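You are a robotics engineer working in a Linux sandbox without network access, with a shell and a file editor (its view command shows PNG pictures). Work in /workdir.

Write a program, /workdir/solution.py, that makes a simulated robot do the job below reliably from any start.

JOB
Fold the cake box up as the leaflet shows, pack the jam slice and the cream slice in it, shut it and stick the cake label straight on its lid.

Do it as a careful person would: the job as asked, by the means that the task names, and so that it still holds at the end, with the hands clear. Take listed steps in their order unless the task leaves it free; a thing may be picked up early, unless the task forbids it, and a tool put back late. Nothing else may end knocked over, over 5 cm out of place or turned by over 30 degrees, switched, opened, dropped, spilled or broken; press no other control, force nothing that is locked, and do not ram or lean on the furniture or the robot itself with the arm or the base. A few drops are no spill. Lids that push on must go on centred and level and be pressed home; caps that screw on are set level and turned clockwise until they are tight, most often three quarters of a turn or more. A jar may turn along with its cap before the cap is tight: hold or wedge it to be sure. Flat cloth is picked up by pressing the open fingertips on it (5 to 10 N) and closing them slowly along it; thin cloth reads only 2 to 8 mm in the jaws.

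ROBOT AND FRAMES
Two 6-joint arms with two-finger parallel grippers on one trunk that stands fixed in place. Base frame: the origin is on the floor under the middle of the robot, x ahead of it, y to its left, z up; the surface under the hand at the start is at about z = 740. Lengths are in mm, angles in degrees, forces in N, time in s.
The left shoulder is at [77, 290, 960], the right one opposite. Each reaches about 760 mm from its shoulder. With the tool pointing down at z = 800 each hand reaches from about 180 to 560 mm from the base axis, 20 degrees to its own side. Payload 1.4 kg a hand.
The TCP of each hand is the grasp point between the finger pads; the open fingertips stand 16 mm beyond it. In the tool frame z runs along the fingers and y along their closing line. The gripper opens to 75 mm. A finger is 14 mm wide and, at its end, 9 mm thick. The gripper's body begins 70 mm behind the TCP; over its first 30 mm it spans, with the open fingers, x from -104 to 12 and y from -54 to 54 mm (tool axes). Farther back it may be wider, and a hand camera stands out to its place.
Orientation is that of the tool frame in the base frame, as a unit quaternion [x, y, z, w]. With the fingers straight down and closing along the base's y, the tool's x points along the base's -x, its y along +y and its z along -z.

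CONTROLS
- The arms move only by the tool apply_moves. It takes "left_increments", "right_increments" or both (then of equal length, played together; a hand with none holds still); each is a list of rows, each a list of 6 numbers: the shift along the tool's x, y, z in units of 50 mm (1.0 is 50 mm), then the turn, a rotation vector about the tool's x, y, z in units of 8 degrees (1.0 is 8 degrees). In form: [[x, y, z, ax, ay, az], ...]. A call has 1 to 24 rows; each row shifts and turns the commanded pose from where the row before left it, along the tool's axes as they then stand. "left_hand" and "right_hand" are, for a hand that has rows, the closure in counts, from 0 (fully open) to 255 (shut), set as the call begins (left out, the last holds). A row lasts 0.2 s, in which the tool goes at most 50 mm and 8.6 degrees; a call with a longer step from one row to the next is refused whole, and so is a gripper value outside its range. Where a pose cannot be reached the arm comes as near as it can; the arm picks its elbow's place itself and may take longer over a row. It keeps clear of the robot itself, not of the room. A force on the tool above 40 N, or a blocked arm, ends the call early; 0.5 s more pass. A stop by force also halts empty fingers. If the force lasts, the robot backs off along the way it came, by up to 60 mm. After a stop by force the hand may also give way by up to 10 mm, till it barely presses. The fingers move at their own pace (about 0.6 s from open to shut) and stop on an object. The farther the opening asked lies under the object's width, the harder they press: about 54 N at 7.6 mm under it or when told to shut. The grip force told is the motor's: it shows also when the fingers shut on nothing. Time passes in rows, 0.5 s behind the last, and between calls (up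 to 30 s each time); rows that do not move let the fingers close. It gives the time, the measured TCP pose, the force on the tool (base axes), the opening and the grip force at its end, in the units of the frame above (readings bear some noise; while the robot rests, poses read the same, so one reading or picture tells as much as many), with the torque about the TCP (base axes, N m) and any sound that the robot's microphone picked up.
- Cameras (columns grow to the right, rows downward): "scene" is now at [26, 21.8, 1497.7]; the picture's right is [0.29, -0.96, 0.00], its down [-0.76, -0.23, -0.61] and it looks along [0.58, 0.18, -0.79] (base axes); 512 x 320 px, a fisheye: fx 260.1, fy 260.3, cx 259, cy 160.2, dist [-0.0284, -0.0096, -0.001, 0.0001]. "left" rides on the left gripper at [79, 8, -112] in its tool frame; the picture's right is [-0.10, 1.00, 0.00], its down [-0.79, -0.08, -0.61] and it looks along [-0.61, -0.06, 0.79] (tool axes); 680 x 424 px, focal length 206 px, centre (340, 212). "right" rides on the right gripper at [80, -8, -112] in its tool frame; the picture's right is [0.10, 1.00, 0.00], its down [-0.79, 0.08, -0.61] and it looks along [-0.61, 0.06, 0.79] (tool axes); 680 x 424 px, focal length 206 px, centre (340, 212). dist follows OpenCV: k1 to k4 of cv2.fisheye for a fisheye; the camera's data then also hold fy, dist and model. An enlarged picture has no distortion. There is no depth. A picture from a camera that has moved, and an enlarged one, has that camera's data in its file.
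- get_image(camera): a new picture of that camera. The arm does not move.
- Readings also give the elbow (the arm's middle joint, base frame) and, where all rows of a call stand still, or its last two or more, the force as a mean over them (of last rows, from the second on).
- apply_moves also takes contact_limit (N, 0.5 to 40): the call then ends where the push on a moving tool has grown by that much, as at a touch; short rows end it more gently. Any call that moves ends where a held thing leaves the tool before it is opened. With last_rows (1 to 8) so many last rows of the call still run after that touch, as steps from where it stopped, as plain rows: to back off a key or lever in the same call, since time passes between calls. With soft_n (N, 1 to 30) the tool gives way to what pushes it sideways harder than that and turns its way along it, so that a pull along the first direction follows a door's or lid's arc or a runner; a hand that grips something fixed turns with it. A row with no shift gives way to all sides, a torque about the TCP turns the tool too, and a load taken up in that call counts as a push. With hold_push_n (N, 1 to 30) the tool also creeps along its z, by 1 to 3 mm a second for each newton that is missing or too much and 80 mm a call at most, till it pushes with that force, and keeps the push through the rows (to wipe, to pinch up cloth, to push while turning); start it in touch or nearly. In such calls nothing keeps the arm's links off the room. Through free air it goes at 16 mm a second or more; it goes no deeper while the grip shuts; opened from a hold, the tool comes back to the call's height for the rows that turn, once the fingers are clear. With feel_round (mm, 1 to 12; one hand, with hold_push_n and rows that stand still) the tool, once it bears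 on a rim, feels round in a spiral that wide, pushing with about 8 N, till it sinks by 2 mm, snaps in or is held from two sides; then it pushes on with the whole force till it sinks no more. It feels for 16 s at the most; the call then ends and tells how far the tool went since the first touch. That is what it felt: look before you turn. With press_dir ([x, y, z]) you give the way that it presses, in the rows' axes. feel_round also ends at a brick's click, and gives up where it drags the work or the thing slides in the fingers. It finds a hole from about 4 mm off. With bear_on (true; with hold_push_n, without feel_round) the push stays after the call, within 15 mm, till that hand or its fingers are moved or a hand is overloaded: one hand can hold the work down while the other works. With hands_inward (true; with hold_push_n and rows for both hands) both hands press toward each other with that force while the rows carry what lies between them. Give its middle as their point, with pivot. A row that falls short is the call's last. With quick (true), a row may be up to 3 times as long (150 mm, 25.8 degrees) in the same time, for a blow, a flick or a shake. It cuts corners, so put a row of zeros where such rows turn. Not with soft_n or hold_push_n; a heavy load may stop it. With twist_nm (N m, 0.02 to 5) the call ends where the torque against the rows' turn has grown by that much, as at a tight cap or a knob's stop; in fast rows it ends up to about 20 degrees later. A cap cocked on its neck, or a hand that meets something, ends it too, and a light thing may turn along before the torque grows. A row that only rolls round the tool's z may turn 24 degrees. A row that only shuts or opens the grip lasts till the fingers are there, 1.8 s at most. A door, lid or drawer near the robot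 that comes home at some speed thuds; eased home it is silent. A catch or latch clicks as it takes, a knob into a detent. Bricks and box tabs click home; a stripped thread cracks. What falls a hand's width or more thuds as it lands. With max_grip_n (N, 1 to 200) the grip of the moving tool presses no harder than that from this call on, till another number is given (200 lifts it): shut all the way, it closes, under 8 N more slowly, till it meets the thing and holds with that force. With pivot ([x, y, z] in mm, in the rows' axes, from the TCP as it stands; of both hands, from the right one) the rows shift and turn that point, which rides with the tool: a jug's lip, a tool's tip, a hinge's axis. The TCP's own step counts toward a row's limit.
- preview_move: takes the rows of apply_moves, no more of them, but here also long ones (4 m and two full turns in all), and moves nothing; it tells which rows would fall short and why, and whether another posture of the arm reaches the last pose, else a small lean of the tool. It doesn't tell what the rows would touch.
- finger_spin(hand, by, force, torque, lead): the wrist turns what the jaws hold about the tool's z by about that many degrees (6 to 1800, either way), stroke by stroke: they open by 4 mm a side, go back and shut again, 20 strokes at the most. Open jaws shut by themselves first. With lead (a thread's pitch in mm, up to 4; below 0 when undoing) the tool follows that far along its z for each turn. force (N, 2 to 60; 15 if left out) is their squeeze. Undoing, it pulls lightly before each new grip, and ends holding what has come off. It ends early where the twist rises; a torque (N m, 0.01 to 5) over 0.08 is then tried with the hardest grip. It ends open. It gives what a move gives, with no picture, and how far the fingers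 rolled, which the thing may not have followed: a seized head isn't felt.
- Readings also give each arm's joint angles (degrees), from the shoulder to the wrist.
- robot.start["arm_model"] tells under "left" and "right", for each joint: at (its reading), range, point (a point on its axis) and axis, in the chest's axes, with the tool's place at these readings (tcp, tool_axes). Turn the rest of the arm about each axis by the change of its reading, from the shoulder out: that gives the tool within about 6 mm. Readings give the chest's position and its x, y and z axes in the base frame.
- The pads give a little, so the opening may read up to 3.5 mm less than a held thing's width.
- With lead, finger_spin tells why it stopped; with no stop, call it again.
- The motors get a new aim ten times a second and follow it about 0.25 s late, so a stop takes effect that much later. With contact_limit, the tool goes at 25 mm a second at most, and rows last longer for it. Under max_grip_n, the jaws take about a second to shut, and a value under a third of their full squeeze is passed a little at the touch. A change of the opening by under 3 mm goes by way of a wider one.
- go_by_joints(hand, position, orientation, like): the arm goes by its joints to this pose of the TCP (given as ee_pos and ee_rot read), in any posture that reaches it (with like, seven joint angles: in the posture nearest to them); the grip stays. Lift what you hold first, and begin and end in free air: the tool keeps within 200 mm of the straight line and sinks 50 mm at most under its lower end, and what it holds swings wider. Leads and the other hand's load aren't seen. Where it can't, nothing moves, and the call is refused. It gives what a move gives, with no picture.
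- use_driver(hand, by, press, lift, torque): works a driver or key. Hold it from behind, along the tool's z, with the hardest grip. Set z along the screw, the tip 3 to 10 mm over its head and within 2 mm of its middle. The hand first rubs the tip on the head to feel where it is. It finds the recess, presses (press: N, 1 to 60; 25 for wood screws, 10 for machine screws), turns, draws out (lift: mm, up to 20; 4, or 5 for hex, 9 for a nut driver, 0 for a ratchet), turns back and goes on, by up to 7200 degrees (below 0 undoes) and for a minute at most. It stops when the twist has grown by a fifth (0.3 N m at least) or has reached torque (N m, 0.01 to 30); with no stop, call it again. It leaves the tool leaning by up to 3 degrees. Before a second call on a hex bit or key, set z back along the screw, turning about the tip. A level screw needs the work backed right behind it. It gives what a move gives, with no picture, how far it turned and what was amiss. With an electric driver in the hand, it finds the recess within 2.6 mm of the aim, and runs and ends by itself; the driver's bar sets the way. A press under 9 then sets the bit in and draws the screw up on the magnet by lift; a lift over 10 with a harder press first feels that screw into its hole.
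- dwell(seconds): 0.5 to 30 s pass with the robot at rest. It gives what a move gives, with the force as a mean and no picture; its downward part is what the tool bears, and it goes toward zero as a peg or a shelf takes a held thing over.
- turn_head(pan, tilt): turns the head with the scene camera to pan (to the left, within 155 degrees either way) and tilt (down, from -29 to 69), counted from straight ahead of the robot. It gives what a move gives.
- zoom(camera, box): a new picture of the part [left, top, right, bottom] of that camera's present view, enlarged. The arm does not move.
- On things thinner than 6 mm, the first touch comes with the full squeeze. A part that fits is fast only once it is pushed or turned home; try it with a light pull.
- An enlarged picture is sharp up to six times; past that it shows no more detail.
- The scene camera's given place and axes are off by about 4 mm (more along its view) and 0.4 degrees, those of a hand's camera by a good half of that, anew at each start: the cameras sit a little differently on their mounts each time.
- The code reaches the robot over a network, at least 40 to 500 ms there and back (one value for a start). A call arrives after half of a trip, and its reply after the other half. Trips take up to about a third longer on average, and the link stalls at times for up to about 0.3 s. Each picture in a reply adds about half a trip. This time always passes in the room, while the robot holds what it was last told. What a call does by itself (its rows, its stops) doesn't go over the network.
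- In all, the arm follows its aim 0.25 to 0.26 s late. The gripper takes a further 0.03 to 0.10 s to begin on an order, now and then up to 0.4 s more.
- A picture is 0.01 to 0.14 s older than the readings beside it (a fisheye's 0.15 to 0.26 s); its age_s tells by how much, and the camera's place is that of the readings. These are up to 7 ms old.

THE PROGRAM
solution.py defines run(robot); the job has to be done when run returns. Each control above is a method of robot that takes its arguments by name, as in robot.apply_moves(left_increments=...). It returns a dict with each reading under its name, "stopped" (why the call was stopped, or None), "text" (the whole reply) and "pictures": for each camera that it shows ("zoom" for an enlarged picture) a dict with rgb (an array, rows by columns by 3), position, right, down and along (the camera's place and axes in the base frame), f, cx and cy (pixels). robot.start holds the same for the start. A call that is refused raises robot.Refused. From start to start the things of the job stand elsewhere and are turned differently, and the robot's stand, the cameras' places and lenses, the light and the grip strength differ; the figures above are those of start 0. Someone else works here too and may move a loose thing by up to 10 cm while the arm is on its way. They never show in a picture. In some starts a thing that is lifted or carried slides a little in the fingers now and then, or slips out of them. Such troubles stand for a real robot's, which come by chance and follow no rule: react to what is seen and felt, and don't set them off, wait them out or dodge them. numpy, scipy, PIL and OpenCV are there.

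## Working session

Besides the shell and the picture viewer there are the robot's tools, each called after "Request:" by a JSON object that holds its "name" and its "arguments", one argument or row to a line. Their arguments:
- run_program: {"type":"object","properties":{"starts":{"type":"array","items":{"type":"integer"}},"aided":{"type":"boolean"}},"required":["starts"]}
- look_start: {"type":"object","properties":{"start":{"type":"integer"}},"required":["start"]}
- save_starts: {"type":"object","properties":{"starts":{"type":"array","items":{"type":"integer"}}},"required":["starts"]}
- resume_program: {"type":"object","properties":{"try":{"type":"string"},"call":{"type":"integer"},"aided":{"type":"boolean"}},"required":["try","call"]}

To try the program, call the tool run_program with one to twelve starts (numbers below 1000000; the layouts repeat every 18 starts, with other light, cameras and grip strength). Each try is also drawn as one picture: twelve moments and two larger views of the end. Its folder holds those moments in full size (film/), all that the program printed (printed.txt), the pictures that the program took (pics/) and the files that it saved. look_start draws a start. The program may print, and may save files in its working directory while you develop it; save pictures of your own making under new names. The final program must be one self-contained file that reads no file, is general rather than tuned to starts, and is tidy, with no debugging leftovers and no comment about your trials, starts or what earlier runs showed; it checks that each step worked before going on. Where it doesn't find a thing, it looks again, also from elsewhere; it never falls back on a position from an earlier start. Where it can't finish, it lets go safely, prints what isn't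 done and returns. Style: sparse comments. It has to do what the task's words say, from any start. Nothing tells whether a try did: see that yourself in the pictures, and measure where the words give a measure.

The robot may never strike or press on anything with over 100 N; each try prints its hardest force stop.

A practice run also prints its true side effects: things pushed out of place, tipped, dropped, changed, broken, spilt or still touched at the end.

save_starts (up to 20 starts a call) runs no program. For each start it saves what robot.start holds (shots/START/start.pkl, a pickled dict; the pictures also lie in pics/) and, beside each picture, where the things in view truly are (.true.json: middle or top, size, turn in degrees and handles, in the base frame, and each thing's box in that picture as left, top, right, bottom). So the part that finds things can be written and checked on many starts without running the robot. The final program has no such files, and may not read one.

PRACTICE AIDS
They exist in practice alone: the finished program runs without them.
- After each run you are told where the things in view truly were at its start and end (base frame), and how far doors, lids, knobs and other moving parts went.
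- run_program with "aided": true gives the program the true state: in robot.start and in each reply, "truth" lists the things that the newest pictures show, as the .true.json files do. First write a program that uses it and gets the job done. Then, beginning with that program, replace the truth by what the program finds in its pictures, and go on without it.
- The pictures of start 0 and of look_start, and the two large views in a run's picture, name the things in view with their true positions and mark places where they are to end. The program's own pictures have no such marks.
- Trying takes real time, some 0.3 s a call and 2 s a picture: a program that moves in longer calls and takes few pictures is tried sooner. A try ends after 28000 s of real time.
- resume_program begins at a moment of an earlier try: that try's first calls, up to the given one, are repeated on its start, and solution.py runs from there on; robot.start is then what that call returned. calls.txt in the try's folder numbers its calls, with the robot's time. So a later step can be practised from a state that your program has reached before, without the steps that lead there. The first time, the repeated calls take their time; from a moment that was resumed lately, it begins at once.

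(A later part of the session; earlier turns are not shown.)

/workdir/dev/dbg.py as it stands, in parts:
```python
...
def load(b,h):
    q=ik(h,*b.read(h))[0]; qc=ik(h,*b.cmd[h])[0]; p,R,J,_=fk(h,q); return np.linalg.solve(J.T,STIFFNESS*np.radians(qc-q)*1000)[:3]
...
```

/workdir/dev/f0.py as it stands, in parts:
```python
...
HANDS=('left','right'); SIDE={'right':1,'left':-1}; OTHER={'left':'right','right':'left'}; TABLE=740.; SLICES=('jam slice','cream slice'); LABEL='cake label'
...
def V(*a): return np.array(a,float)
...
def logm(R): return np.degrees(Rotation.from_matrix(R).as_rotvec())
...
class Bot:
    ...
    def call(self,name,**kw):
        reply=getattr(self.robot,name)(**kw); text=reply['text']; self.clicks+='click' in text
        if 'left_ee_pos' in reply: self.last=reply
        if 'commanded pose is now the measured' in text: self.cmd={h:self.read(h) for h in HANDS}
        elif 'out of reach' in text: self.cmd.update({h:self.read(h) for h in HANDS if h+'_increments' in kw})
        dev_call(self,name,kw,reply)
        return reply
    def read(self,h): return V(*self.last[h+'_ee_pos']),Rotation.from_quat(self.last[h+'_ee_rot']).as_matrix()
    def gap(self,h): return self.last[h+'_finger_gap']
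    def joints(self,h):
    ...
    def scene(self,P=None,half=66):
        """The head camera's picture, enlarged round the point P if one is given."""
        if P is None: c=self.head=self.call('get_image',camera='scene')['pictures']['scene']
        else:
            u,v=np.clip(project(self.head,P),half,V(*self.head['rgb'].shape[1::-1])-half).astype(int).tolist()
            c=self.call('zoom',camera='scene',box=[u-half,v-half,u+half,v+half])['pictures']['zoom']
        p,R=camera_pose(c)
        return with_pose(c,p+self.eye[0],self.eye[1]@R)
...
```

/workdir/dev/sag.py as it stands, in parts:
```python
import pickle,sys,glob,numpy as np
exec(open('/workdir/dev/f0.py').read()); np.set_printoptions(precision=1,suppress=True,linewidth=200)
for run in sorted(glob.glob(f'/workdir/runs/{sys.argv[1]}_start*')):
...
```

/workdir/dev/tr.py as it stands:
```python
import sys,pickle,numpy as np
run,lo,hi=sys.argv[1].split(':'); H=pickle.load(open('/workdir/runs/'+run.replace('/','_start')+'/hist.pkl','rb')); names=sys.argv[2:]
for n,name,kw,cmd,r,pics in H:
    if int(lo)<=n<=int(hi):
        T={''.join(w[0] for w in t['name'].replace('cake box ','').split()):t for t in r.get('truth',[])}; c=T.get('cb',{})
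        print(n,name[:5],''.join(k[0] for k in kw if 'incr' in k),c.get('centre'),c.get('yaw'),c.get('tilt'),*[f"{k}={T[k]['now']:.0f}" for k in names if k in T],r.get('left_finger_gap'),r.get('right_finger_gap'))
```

```bash
cd /workdir; grep -l go_by_joints dev/*.py; grep -h "go_by_joints" dev/*.py | cut -c1-260 | sort -u | head; grep -l go_by_joints runs/*/calls.txt | tail -5; grep -h preview_move dev/*.py | cut -c1-200 | head -3; python3 - <<'E'
import pickle,glob,collections
C=collections.Counter()
for f in sorted(glob.glob('/workdir/runs/08[347]_start*/hist.pkl')):
    for e in pickle.load(open(f,'rb')):
        r=e[4]
        if r.get('stopped'): print(f[14:25],e[0],[k for k in e[2] if 'incr' in k or 'hand' in k],[l[:230] for l in r['text'].split('\n') if l.startswith('stopped')])
E
```

```text
dev/s2.py
dev/sol_083.py
        p,R=b.cmd[h]; b.call('go_by_joints',hand=h,position=[*map(float,p)],orientation=[*map(float,Rot.from_matrix(R).as_quat())],like=list(b.last[h+'_joint angles'])); b.cmd[h]=(p,R)
runs/062_start3/calls.txt
runs/063_start3/calls.txt
runs/069_start3/calls.txt
runs/071_start3/calls.txt
runs/072_start3/calls.txt
        try: r=robot.preview_move(**{A+'_increments':rows(A,[(pa,Ra)]*2),Bh+'_increments':rows(Bh,[(far,Rb),(pb,Rb)])})
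        r=robot.preview_move(right_increments=rows('right',[(far,R),(pb,R)]))
083_start0/ 274 ['right_increments', 'right_hand'] ['stopped in row 4 (right hand): the held thing left the tool; the commanded pose is now the measured one']
083_start0/ 348 ['left_increments', 'left_hand'] ['stopped in row 4 (left hand): the held thing left the tool; the commanded pose is now the measured one']
083_start0/ 349 ['left_increments', 'right_increments', 'left_hand'] ['stopped in row 3 (left hand): the held thing left the tool; the commanded pose is now the measured one']
083_start14 274 ['right_increments', 'right_hand'] ['stopped in row 4 (right hand): the held thing left the tool; the commanded pose is now the measured one']
083_start14 275 ['left_increments', 'right_increments', 'right_hand'] ['stopped in row 2 (right hand): the held thing left the tool; the commanded pose is now the measured one']
083_start14 280 ['left_increments'] ['stopped in row 5 (right hand): the held thing left the tool; the commanded pose is now the measured one']
083_start14 349 ['left_increments', 'left_hand'] ['stopped in row 4 (left hand): the held thing left the tool; the commanded pose is now the measured one']
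083_start14 351 ['left_increments', 'left_hand'] ['stopped in row 4 (left hand): the held thing left the tool; the commanded pose is now the measured one']
083_start16 340 ['left_increments', 'left_hand'] ['stopped in row 4 (left hand): the held thing left the tool; the commanded pose is now the measured one']
083_start16 342 ['left_increments', 'left_hand'] ['stopped in row 3 (left hand): the held thing left the tool; the commanded pose is now the measured one']
083_start2/ 273 ['right_increments', 'right_hand'] ['stopped in row 4 (right hand): the held thing left the tool; the commanded pose is now the measured one']
083_start2/ 348 ['left_increments', 'left_hand'] ['stopped in row 4 (left hand): the held thing left the tool; the commanded pose is now the measured one']
083_start2/ 349 ['left_increments', 'right_increments', 'left_hand'] ['stopped in row 2 (left hand): the held thing left the tool; the commanded pose is now the measured one']
083_start2/ 351 ['left_increments', 'left_hand'] ['stopped in row 3 (left hand): the held thing left the tool; the commanded pose is now the measured one']
083_start4/ 267 ['right_increments', 'right_hand'] ['stopped in row 4 (right hand): the held thing left the tool; the commanded pose is now the measured one']
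083_start4/ 282 ['right_increments', 'right_hand'] ['stopped in row 3 (right hand): the held thing left the tool; the commanded pose is now the measured one']
083_start4/ 342 ['left_increments', 'left_hand'] ['stopped in row 3 (left hand): the held thing left the tool; the commanded pose is now the measured one']
083_start4/ 345 ['left_increments', 'left_hand'] ['stopped in row 4 (left hand): the held thing left the tool; the commanded pose is now the measured one']
083_start9/ 276 ['right_increments', 'right_hand'] ['stopped in row 4 (right hand): the held thing left the tool; the commanded pose is now the measured one']
083_start9/ 289 ['left_increments', 'left_hand'] ['stopped in row 1 (right hand): the held thing left the tool; the commanded pose is now the measured one']
083_start9/ 292 ['left_increments'] ['stopped in row 1 (left hand): the force on the tool passed its limit at 40 N (the readings are from after the stop); the commanded pose is now the measured one']
083_start9/ 354 ['left_increments', 'left_hand'] ['stopped in row 3 (left hand): the held thing left the tool; the commanded pose is now the measured one']
083_start9/ 485 ['right_increments', 'right_hand'] ['stopped in row 5 (right hand): the held thing left the tool; the commanded pose is now the measured one']
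084_start10 276 ['right_increments'] ['stopped in row 16 (right hand): the force on the tool passed its limit at 40 N (the readings are from after the stop); the commanded pose is now the measured one']
084_start10 279 ['right_increments', 'right_hand'] ['stopped in row 4 (right hand): the held thing left the tool; the commanded pose is now the measured one']
084_start10 347 ['left_increments', 'left_hand'] ['stopped in row 4 (left hand): the held thing left the tool; the commanded pose is now the measured one']
084_start5/ 261 ['right_increments', 'right_hand'] ['stopped in row 6 (right hand): the held thing left the tool; the commanded pose is now the measured one']
084_start5/ 329 ['left_increments', 'left_hand'] ['stopped in row 6 (left hand): the held thing left the tool; the commanded pose is now the measured one']
084_start5/ 332 ['left_increments', 'left_hand'] ['stopped in row 3 (left hand): the held thing left the tool; the commanded pose is now the measured one']
084_start6/ 295 ['right_increments', 'right_hand'] ['stopped in row 4 (right hand): the held thing left the tool; the commanded pose is now the measured one']
084_start6/ 362 ['left_increments', 'left_hand'] ['stopped in row 7 (left hand): the held thing left the tool; the commanded pose is now the measured one']
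084_start6/ 365 ['left_increments', 'left_hand'] ['stopped in row 3 (left hand): the held thing left the tool; the commanded pose is now the measured one']
084_start6/ 546 ['right_increments'] ['stopped in row 1 (right hand): the held thing left the tool; the commanded pose is now the measured one']
087_start0/ 272 ['right_increments', 'right_hand'] ['stopped in row 4 (right hand): the held thing left the tool; the commanded pose is now the measured one']
087_start0/ 286 ['right_increments', 'right_hand'] ['stopped in row 3 (right hand): the held thing left the tool; the commanded pose is now the measured one']
087_start0/ 342 ['left_increments', 'left_hand'] ['stopped in row 3 (left hand): the held thing left the tool; the commanded pose is now the measured one']
087_start0/ 344 ['left_increments', 'left_hand'] ['stopped in row 4 (left hand): the held thing left the tool; the commanded pose is now the measured one']
087_start0/ 368 ['left_increments'] ['stopped in row 1 (left hand): the held thing left the tool; the commanded pose is now the measured one']
087_start1/ 263 ['right_increments'] ['stopped in row 16 (right hand): the force on the tool passed its limit at 40 N (the readings are from after the stop); the commanded pose is now the measured one']
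087_start1/ 265 ['right_increments', 'right_hand'] ['stopped in row 4 (right hand): the held thing left the tool; the commanded pose is now the measured one']
087_start1/ 333 ['left_increments', 'left_hand'] ['stopped in row 3 (left hand): the held thing left the tool; the commanded pose is now the measured one']
087_start1/ 336 ['left_increments', 'left_hand'] ['stopped in row 3 (left hand): the held thing left the tool; the commanded pose is now the measured one']
087_start11 283 ['right_increments', 'right_hand'] ['stopped in row 4 (right hand): the held thing left the tool; the commanded pose is now the measured one']
087_start11 285 ['right_increments', 'right_hand'] ['stopped in row 3 (right hand): the held thing left the tool; the commanded pose is now the measured one']
087_start11 286 ['left_increments', 'right_increments', 'right_hand'] ['stopped in row 2 (right hand): the held thing left the tool; the commanded pose is now the measured one']
087_start11 354 ['left_increments', 'left_hand'] ['stopped in row 4 (left hand): the held thing left the tool; the commanded pose is now the measured one']
087_start12 272 ['right_increments', 'right_hand'] ['stopped in row 4 (right hand): the held thing left the tool; the commanded pose is now the measured one']
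087_start12 273 ['left_increments', 'right_increments', 'right_hand'] ['stopped in row 2 (right hand): the held thing left the tool; the commanded pose is now the measured one']
087_start12 340 ['left_increments', 'left_hand'] ['stopped in row 4 (left hand): the held thing left the tool; the commanded pose is now the measured one']
087_start12 342 ['left_increments', 'left_hand'] ['stopped in row 3 (left hand): the held thing left the tool; the commanded pose is now the measured one']
087_start13 286 ['right_increments', 'right_hand'] ['stopped in row 4 (right hand): the held thing left the tool; the commanded pose is now the measured one']
087_start13 299 ['left_increments'] ['stopped in row 12 (right hand): the held thing left the tool; the commanded pose is now the measured one']
087_start13 303 ['right_increments', 'right_hand'] ['stopped in row 4 (right hand): the held thing left the tool; the commanded pose is now the measured one']
087_start13 357 ['left_increments', 'left_hand'] ['stopped in row 4 (left hand): the held thing left the tool; the commanded pose is now the measured one']
087_start14 274 ['right_increments', 'right_hand'] ['stopped in row 4 (right hand): the held thing left the tool; the commanded pose is now the measured one']
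087_start14 275 ['left_increments', 'right_increments', 'right_hand'] ['stopped in row 4 (right hand): the held thing left the tool; the commanded pose is now the measured one']
087_start14 340 ['left_increments'] ['stopped in row 16 (left hand): the force on the tool passed its limit at 40 N (the readings are from after the stop); the commanded pose is now the measured one']
087_start14 343 ['left_increments', 'left_hand'] ['stopped in row 4 (left hand): the held thing left the tool; the commanded pose is now the measured one']
087_start2/ 271 ['right_increments', 'right_hand'] ['stopped in row 4 (right hand): the held thing left the tool; the commanded pose is now the measured one']
087_start2/ 273 ['right_increments', 'right_hand'] ['stopped in row 4 (right hand): the held thing left the tool; the commanded pose is now the measured one']
087_start2/ 341 ['left_increments', 'left_hand'] ['stopped in row 4 (left hand): the held thing left the tool; the commanded pose is now the measured one']
087_start3/ 275 ['right_increments', 'right_hand'] ['stopped in row 4 (right hand): the held thing left the tool; the commanded pose is now the measured one']
087_start3/ 286 ['left_increments', 'left_hand'] ['stopped in row 1 (right hand): the held thing left the tool; the commanded pose is now the measured one']
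087_start3/ 389 ['left_increments', 'left_hand'] ['stopped in row 4 (left hand): the held thing left the tool; the commanded pose is now the measured one']
087_start3/ 392 ['left_increments', 'left_hand'] ['stopped in row 3 (left hand): the held thing left the tool; the commanded pose is now the measured one']
087_start4/ 264 ['right_increments', 'right_hand'] ['stopped in row 5 (right hand): the held thing left the tool; the commanded pose is now the measured one']
087_start4/ 266 ['right_increments', 'right_hand'] ['stopped in row 4 (right hand): the held thing left the tool; the commanded pose is now the measured one']
087_start4/ 267 ['left_increments', 'right_increments', 'right_hand'] ['stopped in row 2 (right hand): the held thing left the tool; the commanded pose is now the measured one']
087_start4/ 335 ['left_increments', 'left_hand'] ['stopped in row 4 (left hand): the held thing left the tool; the commanded pose is now the measured one']
087_start4/ 337 ['left_increments', 'left_hand'] ['stopped in row 3 (left hand): the held thing left the tool; the commanded pose is now the measured one']
087_start7/ 283 ['right_increments', 'right_hand'] ['stopped in row 4 (right hand): the held thing left the tool; the commanded pose is now the measured one']
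087_start7/ 297 ['right_increments', 'right_hand'] ['stopped in row 3 (right hand): the held thing left the tool; the commanded pose is now the measured one']
087_start7/ 356 ['left_increments', 'left_hand'] ['stopped in row 3 (left hand): the held thing left the tool; the commanded pose is now the measured one']
087_start7/ 358 ['left_increments', 'left_hand'] ['stopped in row 3 (left hand): the held thing left the tool; the commanded pose is now the measured one']
087_start8/ 274 ['right_increments', 'right_hand'] ['stopped in row 4 (right hand): the held thing left the tool; the commanded pose is now the measured one']
087_start8/ 276 ['right_increments', 'right_hand'] ['stopped in row 4 (right hand): the held thing left the tool; the commanded pose is now the measured one']
087_start9/ 275 ['right_increments', 'right_hand'] ['stopped in row 4 (right hand): the held thing left the tool; the commanded pose is now the measured one']
087_start9/ 342 ['left_increments', 'left_hand'] ['stopped in row 4 (left hand): the held thing left the tool; the commanded pose is now the measured one']
087_start9/ 343 ['left_increments', 'right_increments', 'left_hand'] ['stopped in row 4 (left hand): the held thing left the tool; the commanded pose is now the measured one']
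087_start9/ 495 ['right_increments', 'right_hand'] ['stopped in row 4 (right hand): the held thing left the tool; the commanded pose is now the measured one']
```

```bash
cd /workdir; cat > dev/ds.py <<'E'
import pickle,sys,numpy as np
exec(open('/workdir/dev/f0.py').read()); np.set_printoptions(precision=1,suppress=True,linewidth=200)
for a in sys.argv[1:]:
  r_,lo,hi=a.split(':'); H=pickle.load(open('/workdir/runs/'+r_.replace('/','_start')+'/hist.pkl','rb')); print(a)
  for n,name,kw,cmd,r,pics in H:
    if int(lo)<=n<=int(hi) and 'left_ee_pos' in r and name!='zoom':
        print(n,''.join(k[0] for k in kw if 'incr' in k),*[x for h in HANDS for x in(V(*r[h+'_ee_pos']).round(),V(*r[h+'_ee_pos'])-cmd[h][0],logm(Rotation.from_quat(r[h+'_ee_rot']).as_matrix()@cmd[h][1].T),r[h+'_finger_gap'],'|')],(r['stopped'] or '')[:12])
E
python3 dev/ds.py 087/13:297:309 087/3:284:300 | sed 's/  */ /g; s/\[ /[/g'; grep -h "go_by_joints" -A1 runs/071_start3/calls.txt | head -4 | cut -c1-300; python3 - <<'E'
import pickle
H=pickle.load(open('/workdir/runs/071_start3/hist.pkl','rb'))
for e in H:
    if 'go_by_joints' in str(e[:2]): print(str(e)[:200], [x for x in e if isinstance(x,dict) and 'text' in x][0]['text'][:400]); break
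E
```

```text
087/13:297:309
297 l [456. 110. 771.] [-2.9 2.6 -5. ] [0.5 0.9 0.2] 13.6 | [382. -92. 758.] [2.7 2.9 6.4] [0.2 -0.8 0. ] 18.3 | 
298 l [451. 112. 778.] [-8. 4.1 2.1] [0.9 2. 0.6] 0.8 | [384. -92. 759.] [4.2 3.3 7.7] [0.4 -1.1 0. ] 18.2 | 
299 l [430. 117. 776.] [0. 0. 0.] [0. 0. 0.] 0.7 | [385. -91. 761.] [0. 0. 0.] [0. 0. 0.] 18.0 | stopped in r
300 lr [431. 116. 774.] [15. -6.5 19.8] [-2.8 -2.5 0.9] 0.7 | [384. -92. 757.] [4.7 3.4 6.2] [0.7 -1.1 0.1] 18.0 | 
301 l [443. 112. 775.] [2.5 -0.7 6.2] [-0. -1. -0.7] 0.7 | [384. -92. 757.] [4.7 3.3 6.2] [0.6 -1.2 0.1] 17.5 | 
302 r [444. 113. 775.] [2.7 -0.5 6.2] [0. -0.9 -0.7] 0.7 | [384. -94. 758.] [4.6 5.4 6.6] [0.8 -1. 0.1] 11.4 | 
303 r [444. 112. 775.] [0. 0. 0.] [0. 0. 0.] 0.7 | [383. -94. 761.] [0. 0. 0.] [0. 0. 0.] 10.9 | stopped in r
304 lr [443. 111. 774.] [2.5 -1.7 5.9] [-0.3 -0.7 -0.2] 0.7 | [383. -95. 762.] [-1.7 1.6 -3.9] [0.2 0.1 0. ] 10.9 | 
305 r [443. 111. 774.] [2.5 -1.7 6.1] [-0.4 -0.7 -0. ] 0.7 | [383. -97. 763.] [-1.8 -0.6 -3.2] [-0.1 0.3 0.2] 6.3 | 
306 r [444. 112. 775.] [2.7 -1.5 6.2] [-0.4 -0.8 -0.1] 0.7 | [382. -98. 757.] [21.4 13.4 21.3] [2.5 -4.6 0.3] 6.3 | 
307 r [444. 112. 775.] [2.7 -1.5 6.3] [-0.4 -0.8 -0.1] 0.7 | [382. -98. 758.] [0.1 2. 4.4] [0.3 -0.1 0.3] 6.3 | 
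308 r [444. 112. 775.] [2.7 -1.5 6.3] [-0.4 -0.8 -0.1] 0.7 | [382. -98. 758.] [0.1 1.9 4.2] [0.3 -0.1 0.3] 6.3 | 
309 r [444. 112. 775.] [2.7 -1.5 6.3] [-0.4 -0.8 -0.1] 0.7 | [383. -100. 758.] [0.4 -0.2 4.4] [-0.4 -0.2 0.2] 17.8 | 
087/3:284:300
284 l [430. 107. 776.] [0.4 2.1 1.1] [0.5 -0. 0.2] 35.6 | [356. -88. 758.] [3.6 4.7 5.7] [0.9 -0.6 0.2] 18.2 | 
285 l [428. 107. 771.] [-2.4 2.4 -4.3] [0.5 1. 0.2] 13.7 | [356. -88. 758.] [3.6 4.7 5.7] [1. -0.6 0.2] 18.2 | 
286 l [421. 110. 778.] [0. 0. 0.] [0. 0. 0.] 0.9 | [357. -86. 761.] [0. 0. 0.] [0. 0. 0.] 17.8 | stopped in r
287 lr [422. 109. 778.] [-7.6 4.3 2.2] [0.6 1.8 0.5] 1.0 | [357. -87. 759.] [4.9 5.3 7. ] [1.3 -1. 0.1] 17.7 | 
288 l [418. 109. 777.] [32.2 -11.6 19. ] [-4.3 -5.7 0.9] 2.0 | [358. -86. 760.] [5.7 5.7 7.3] [1.3 -1.2 0. ] 17.5 | 
289 l [422. 107. 778.] [10.8 -3.2 6.9] [-0.7 -3.7 -1. ] 0.7 | [357. -87. 759.] [5.3 5.3 6.9] [1.4 -1.1 0.1] 17.5 | 
290 r [423. 107. 778.] [11.1 -2.9 7.1] [-0.7 -3.8 -0.9] 0.7 | [358. -90. 758.] [5.9 5.9 6. ] [1.7 -1.1 -0. ] 11.5 | 
291 r [422. 106. 777.] [10.2 -4.4 6.6] [-1.3 -3.4 -1. ] 0.7 | [356. -91. 761.] [-1. 1.6 -5.7] [0.5 0.4 0.1] 11.4 | 
292 r [422. 106. 777.] [10.2 -4.4 6.6] [-1.3 -3.4 -1. ] 0.7 | [356. -91. 761.] [-1.1 1.5 -5.7] [0.5 0.4 0.1] 11.4 | 
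293 r [422. 106. 778.] [10.5 -4.5 6.9] [-1.1 -3.4 -1. ] 0.7 | [356. -94. 757.] [22.2 15.7 19.1] [3.3 -4.7 -0.2] 6.8 | 
294 r [422. 106. 778.] [10.5 -4.5 6.9] [-1.1 -3.4 -1. ] 0.7 | [356. -94. 758.] [1.6 2.4 3.7] [0.7 -0.4 -0.2] 6.8 | 
295 r [422. 106. 778.] [10.5 -4.5 6.9] [-1.1 -3.4 -1. ] 0.7 | [356. -94. 758.] [1.4 2.6 3.7] [0.7 -0.4 -0.2] 6.8 | 
296 r [422. 106. 778.] [10.5 -4.5 6.9] [-1.1 -3.4 -1. ] 0.7 | [356. -97. 758.] [1.4 -0.4 3.8] [-0.2 -0.3 -0.3] 17.7 | 
297 r [422. 105. 777.] [10.2 -4.8 6.8] [-1.4 -3.3 -1.1] 0.7 | [354. -100. 839.] [-3. -4.7 -4.9] [-0.7 0.6 -0. ] 18.2 | 
298 l [424. 103. 778.] [4.1 -1.1 -2.9] [-0.1 -2.1 -1.4] 0.7 | [354. -100. 838.] [-3.1 -4.6 -5.2] [-0.7 0.6 -0. ] 18.2 | 
299 l [425. 102. 778.] [5.5 -1.5 -2.8] [-0.3 -2.4 -1.2] 24.5 | [354. -100. 838.] [-3.1 -4.6 -5.1] [-0.7 0.6 -0. ] 18.2 | 
300 l [427. 130. 834.] [0.6 -3.6 -10.5] [0. -1.4 -1.3] 24.5 | [354. -100. 838.] [-3. -4.6 -5.1] [-0.7 0.6 -0. ] 18.2 | 
72 115.5 s go_by_joints
73 116.3 s go_by_joints
74 117.7 s apply_moves
--
(72, 'go_by_joints', {'hand': 'left', 'position': [328.17819900508675, -97.64573447702097, 841.9689409573297], 'orientation': [0.007134646927621019, 0.9088985188544669, -0.4168861192224391, 0.00765132 clock: 115.5
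left_ee_pos: [327.2, -96.3, 839.8]
left_ee_rot: [0.007, 0.909, -0.416, 0.003]
left_force: [1.5, 0.2, 3.2]
left_moment: [0.05, 0.14, -0.06]
left_finger_gap: 0.0
left_gripper_force: 36.7
left_joint angles: [41.0, 36.4, 0.0, 108.1, -1.7, 55.1, 52.2]
left_elbow: [192.3, 186.0, 1170.3]
right_ee_pos: [325.2, -189.5, 833.9]
right_ee_rot: [0.042, 0.983, 0.179, -0.016]
right_force: [-1.2, -0.4
```

```bash
cd /workdir; for s in 14 13 1; do grep LOOK runs/087_start$s/log.txt | tail -4 | cut -c1-90; done; python3 dev/tr.py 087/14:507:519 l | cut -c1-60; grep -h "'edge'" runs/087_start*/log.txt | tr -d "'{}" | tr '\n' ';'; python3 - <<'E'
import json,glob
for s in (0,5):
    f=sorted(glob.glob(f'/workdir/shots/{s}/pics/*scene.true.json'))[0]; T=json.load(open(f))
    T=T if isinstance(T,list) else T.get('things',T)
    for t in T:
        if not t['name'].startswith('cake box '): print(s,{k:v for k,v in t.items() if k!='box'})
E
cat dev/fake3.py
```

```text
490 LOOK q0.97 [ 0.3 -0.5] -0.0  tf81+30 rlw100-15 rwt91+4 llw96-8 lwt90+4
507 LOOK q0.97 [ 0.4 -0.4] 0.0  tf81+30 rlw100-15 riw89-4 llw96-8 lwt90+4
518 LOOK q0.97 [-0.1  0.3] -0.4  tf81+22 rlw100-13 riw89-4 llw96-8 lwt90+4
531 LOOK q0.97 [0.1 0.1] -0.4  tf81+30 rlw100-11 riw89-5 llw96-8 lwt90+4
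513 LOOK q0.95 [-0.9  0.4] 0.4  tf81+31 rlw100-12 rwt90+4 riw90-5 llw99-11 liw90-6
530 LOOK q0.95 [-0.9  0.4] 0.4  tf81+31 rlw100-12 rwt90+4 riw90-5 llw99-11 liw90-6
541 LOOK q0.95 [-0.9  0.1] 0.3  tf81+21 rlw100-12 rwt90+4 riw90-5 llw99-11 lwt89+4 liw90-6
554 LOOK q0.95 [-1. -0.] 0.3  tf81+31 rlw100-12 rwt90+4 riw90-5 llw99-11 lwt89+4 liw90-6
616 LOOK q0.95 [-1.  1.] -0.7  tf84-5 rlw98-10 riw89-4 llw97-9
634 LOOK q0.95 [-1.1  1.1] -0.7  tf84-5 rlw98-10 riw89-4 llw97-9
645 LOOK q0.95 [0.2 1.2] -1.0  tf84-5 rlw98-10 riw89-4 llw97-9 lwt90+4
658 LOOK q0.96 [-1.4  1.2] -1.0  tf84-5 rlw98-10 riw89-4 llw97-9
507 zoom  [382.0, 63.0, 741.0] -90.0 0 l=98 None None
508 apply r [382.0, 63.0, 741.0] -90.0 0 l=98 61.7 38.4
509 zoom  [382.0, 63.0, 741.0] -90.0 0 l=98 None None
510 apply r [382.0, 63.0, 741.0] -90.0 0 l=98 61.7 38.4
511 apply r [382.0, 63.0, 741.0] -90.0 0 l=98 61.7 38.4
512 apply r [382.0, 63.0, 741.0] -90.0 0 l=98 61.7 38.4
513 apply r [381.0, 66.0, 741.0] -90.0 0 l=98 61.7 48.2
514 apply r [381.0, 69.0, 741.0] -90.0 0 l=98 61.7 58.3
515 apply r [381.0, 69.0, 741.0] -90.0 0 l=98 61.7 58.3
516 get_i  [381.0, 69.0, 741.0] -90.0 0 l=98 None None
517 apply r [381.0, 69.0, 741.0] -90.0 0 l=98 61.7 58.3
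518 zoom  [381.0, 69.0, 741.0] -90.0 0 l=98 None None
519 apply r [381.0, 69.0, 741.0] -90.0 0 l=98 61.7 11.7
edge: 272.0, foot: 676.0, wall: 552.0;edge: 316.0, foot: 716.0, wall: 500.0;edge: 220.0, foot: 572.0, wall: 532.0;edge: 220.0, foot: 612.0, wall: 532.0;edge: 316.0, foot: 716.0, wall: 488.0;edge: 312.0, foot: 712.0, wall: 532.0;edge: 216.0, foot: 580.0, wall: 492.0;edge: 264.0, foot: 664.0, wall: 484.0;edge: 312.0, foot: 704.0, wall: 588.0;edge: 224.0, foot: 596.0, wall: 472.0;edge: 264.0, foot: 660.0, wall: 480.0;edge: 264.0, foot: 668.0, wall: 556.0;0 {'name': 'cake box', 'centre': [426.0, -38.0, 741.0], 'size': [171.0, 92.0, 2.0], 'yaw': -120.0, 'tilt': 0, 'foot_top_z': [740.0, 742.0]}
0 {'name': 'jam slice', 'centre': [343.0, 174.0, 753.0], 'size': [70.0, 42.0, 27.0], 'yaw': -146.0, 'tilt': 0, 'foot_top_z': [740.0, 767.0]}
0 {'name': 'cream slice', 'centre': [386.0, 272.0, 753.0], 'size': [70.0, 42.0, 27.0], 'yaw': -6.0, 'tilt': 0, 'foot_top_z': [740.0, 767.0]}
0 {'name': 'cake label', 'centre': [473.0, -425.0, 815.0], 'size': [48.0, 70.0, 0.0], 'yaw': -106.0, 'tilt': 0, 'foot_top_z': [815.0, 816.0]}
5 {'name': 'cake box', 'centre': [320.0, -40.0, 741.0], 'size': [171.0, 92.0, 2.0], 'yaw': -117.0, 'tilt': 0, 'foot_top_z': [740.0, 742.0]}
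5 {'name': 'jam slice', 'centre': [238.0, 159.0, 753.0], 'size': [70.0, 42.0, 27.0], 'yaw': -88.0, 'tilt': 0, 'foot_top_z': [740.0, 767.0]}
5 {'name': 'cream slice', 'centre': [375.0, 386.0, 753.0], 'size': [70.0, 42.0, 27.0], 'yaw': 69.0, 'tilt': 0, 'foot_top_z': [740.0, 767.0]}
5 {'name': 'cake label', 'centre': [353.0, -340.0, 815.0], 'size': [48.0, 70.0, 0.0], 'yaw': -98.0, 'tilt': 0, 'foot_top_z': [815.0, 816.0]}
"""dry run: python3 dev/fake3.py SHOT [from-step regex to print]"""
import sys,glob,os,pickle,json,collections,re
shot=int(sys.argv[1]); TRUTH={}
for f in glob.glob(f'/workdir/shots/{shot}/pics/*.true.json'):
    for t in json.load(open(f))['things']: TRUTH[t['name']]=t
last=pickle.load(open(f'/workdir/shots/{shot}/start.pkl','rb'))
EDGE=[268,316,220,262,312,196,316,224,260,268,268,216,220,304,312,316,320,224][shot]
exec(''.join(open(f'/workdir/dev/f{i}.py').read() for i in range(4))); JP,JA,Q0,QLO,QHI,Rot=JOINT_AT,JOINT_AXIS,Q_REF,Q_MIN,Q_MAX,Rotation
exec(open('/workdir/dev/geo2.py').read())
ALL={}; STEP=['']; GEO={}; TOUCH=[()]
class Fake:
    class Refused(Exception): pass
    def __init__(s):
        s.cmd={h:(V(*last[h+'_ee_pos']),Rot.from_quat(last[h+'_ee_rot']).as_matrix()) for h in HANDS}; s.gap={h:last[h+'_finger_gap'] for h in HANDS}; s.start=s.rep(); s.rows=0
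    def rep(s):
        r=dict(text='',stopped=None,clock=0,pictures={})
        for h in HANDS: p,R=s.cmd[h]; r.update({h+'_ee_pos':p,h+'_ee_rot':Rot.from_matrix(R).as_quat(),h+'_finger_gap':s.gap[h]})
        return r
    def apply_moves(s,**kw):
        W={}
        for h in HANDS:
            if h+'_hand' in kw: s.gap[h]=max(75*(1-kw[h+'_hand']/255),40*(kw.get('max_grip_n')==8 and 'side_wall' not in STEP[0]))
        for i in range(max(len(kw.get(h+'_increments',[])) for h in HANDS)):
            s.rows+=1
            for h in HANDS:
                if h+'_increments' in kw:
                    r=V(*kw[h+'_increments'][i]); p,R=s.cmd[h]; s.cmd[h]=(p+R@r[:3]*50,R@expm(r[3:]*8))
                    if norm(r[:3])>1.001 or norm(r[3:])>1.075: W['step']=(0,i)
                    q,e=ik(h,*s.cmd[h]); m=np.minimum(q-QLO,QHI-q)
                    if e>.5 or m.min()<2: W[h+' reach']=min(W.get(h+' reach',(9,)),(round(float(m.min()-e),1),i,list(np.round(q).astype(int).tolist())))
        warn(W); r=s.rep()
        if 'side_wall' in STEP[0] and kw.get('max_grip_n')==5: r['text']='click'
        return r
    def __getattr__(s,n): return lambda **k:s.rep()
def dev_plan(b,T,kw):
    s=b.robot; W={}; cur={h:b.aim[h][:2] for h in HANDS}; gap={h:75*(1-kw[h+'_hand']/255) if h+'_hand' in kw else s.gap[h] for h in HANDS}
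    def put(k,*v): W[k]=min(W.get(k,(99,)),v)
    for k in range(max(len(t) for t in T.values())):
        nx={h:T[h][min(k,len(T[h])-1)][:2] if h in T else cur[h] for h in HANDS}
        n=int(max(norm(nx[h][0]-cur[h][0])/25+norm(logm(nx[h][1]@cur[h][1].T))/12 for h in HANDS))+1
        for f in np.arange(1,n+1)/n:
            S={}; q={}
            for h in HANDS:
                q[h],e=ik(h,cur[h][0]*(1-f)+nx[h][0]*f,expm(logm(nx[h][1]@cur[h][1].T)*f)@cur[h][1]); S[h]=a=spheres(h,q[h],gap[h])
                if e>.5: put('P '+h+' reach',-round(e),k)
                m=len(WR)+len(BODY); z=a[:m,2]-a[:m,3]-742
                if z.min()<4: put('P '+h+' table',round(z.min()),k,part(z.argmin()))
                d=deck(a)
                if d[0]<4: put('P '+h+' deck',round(d[0]),k,d[1])
                l=TRUTH['cake label']; Bf=rot(Z,l['yaw']); c=np.abs((a[:,:3]-V(*l['centre'][:2],777)-Bf@V(0,49,0))@Bf)-(60,59,38); d=np.linalg.norm(np.maximum(c,0),axis=1)-a[:,3]
                if d.min()<6 and 'label' not in STEP[0]: put('P '+h+' feeder',round(d.min()),k,part(d.argmin()))
            if b.O is not None:
                for h in T:
                    for nm,v in card_hits(*fk(h,q[h])[:2],gap[h],b.O,b.B,GEO).items():
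                        if nm not in TOUCH[0]: put(h[0]+'>'+nm,*v,k)
            d=clear(*S.values())
            if d[0]<6: put('P arms',round(d[0]),k,*d[1:])
        cur=nx
    warn(W)
def warn(W):
    if not W: return
    f=sys._getframe(); ls=[]
    while f:
        if f.f_code.co_filename=='<string>': ls.append((f.f_code.co_name,f.f_lineno))
        f=f.f_back
    ls=[l for l in ls[::-1] if l[0] not in('run','attempt','fold_box','pack_slices','shut_box','label_box','path','move','call','go','grip','pin','release','within_reach','against','follow','rest','aside','stow')] or[('',0)]
    D=ALL.setdefault(STEP[0],{})
    for k,v in W.items():
        if k not in D or v[0]<D[k][0]: D[k]=(*v,f'{ls[-1][0]}:{ls[-1][1]-N01}')
N01=sum(len(open(f'/workdir/dev/f{i}.py').readlines()) for i in range(2))
def note(*a,**k):
    if a[0]=='==': STEP[0]=' '.join(map(str,(len(ALL),*a[1:]))); ALL[STEP[0]]={}
def touch(b,*a,**k): TOUCH[0]=a; GEO.update(k)
def dev_lean(b,h,lean):
    if lean: warn({h+' LEAN':(-lean,)})
def dev_upset(b,step,e): print('UPSET',step.__name__,e)
st=peek=tell=glance=dev_call=unmoved=lambda *a,**k:None
close_look=lambda b,h,n:b.things[n][0]
Bot.hand_view=lambda s,h:(None,)
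moved=lambda b:False
def look(b,*away):
    b.aside(*away); b.A={n:GEO.get(n,0) for n in HINGES}; O,B=b.O,b.B; b.sight=type('S',(),{'c':None})
    return (lambda *p:O+B@V(*p)),*B.T[:2]
def confirm(b,*away,**k): look(b,*away)
def find(c,name,near,reach,yaw,g=None): return (1 if g else 0),near,yaw
def locate(b,name): b.stow('right' if name==LABEL else 'left'); return b.things[name]
def calibrate(b):
    t=TRUTH['cake box']; b.stow(*HANDS); b.O=V(*t['centre'][:2],740); b.B=rot(Z,t['yaw']); b.table=dict(edge=EDGE,foot=EDGE+(368 if shot==7 else 395),wall={0:552,4:592,7:476,14:532,16:624}.get(shot,500))
    for n in(*SLICES,LABEL): b.things[n]=(V(*TRUTH[n]['centre'][:2],767 if n in SLICES else 815),TRUTH[n]['yaw'])
Bot.settle=lambda *a,**k:None
Bot.pose=lambda s,h:s.aim[h][:2]
F=Fake(); run(F)
for k,v in ALL.items():
    if v and re.search(sys.argv[2] if sys.argv[2:] else '',k): print(k,'|',*[a+' '+','.join(map(str,b)).replace(' ','')+';' for a,b in v.items()])
print('dry run done',F.rows,'rows')
```

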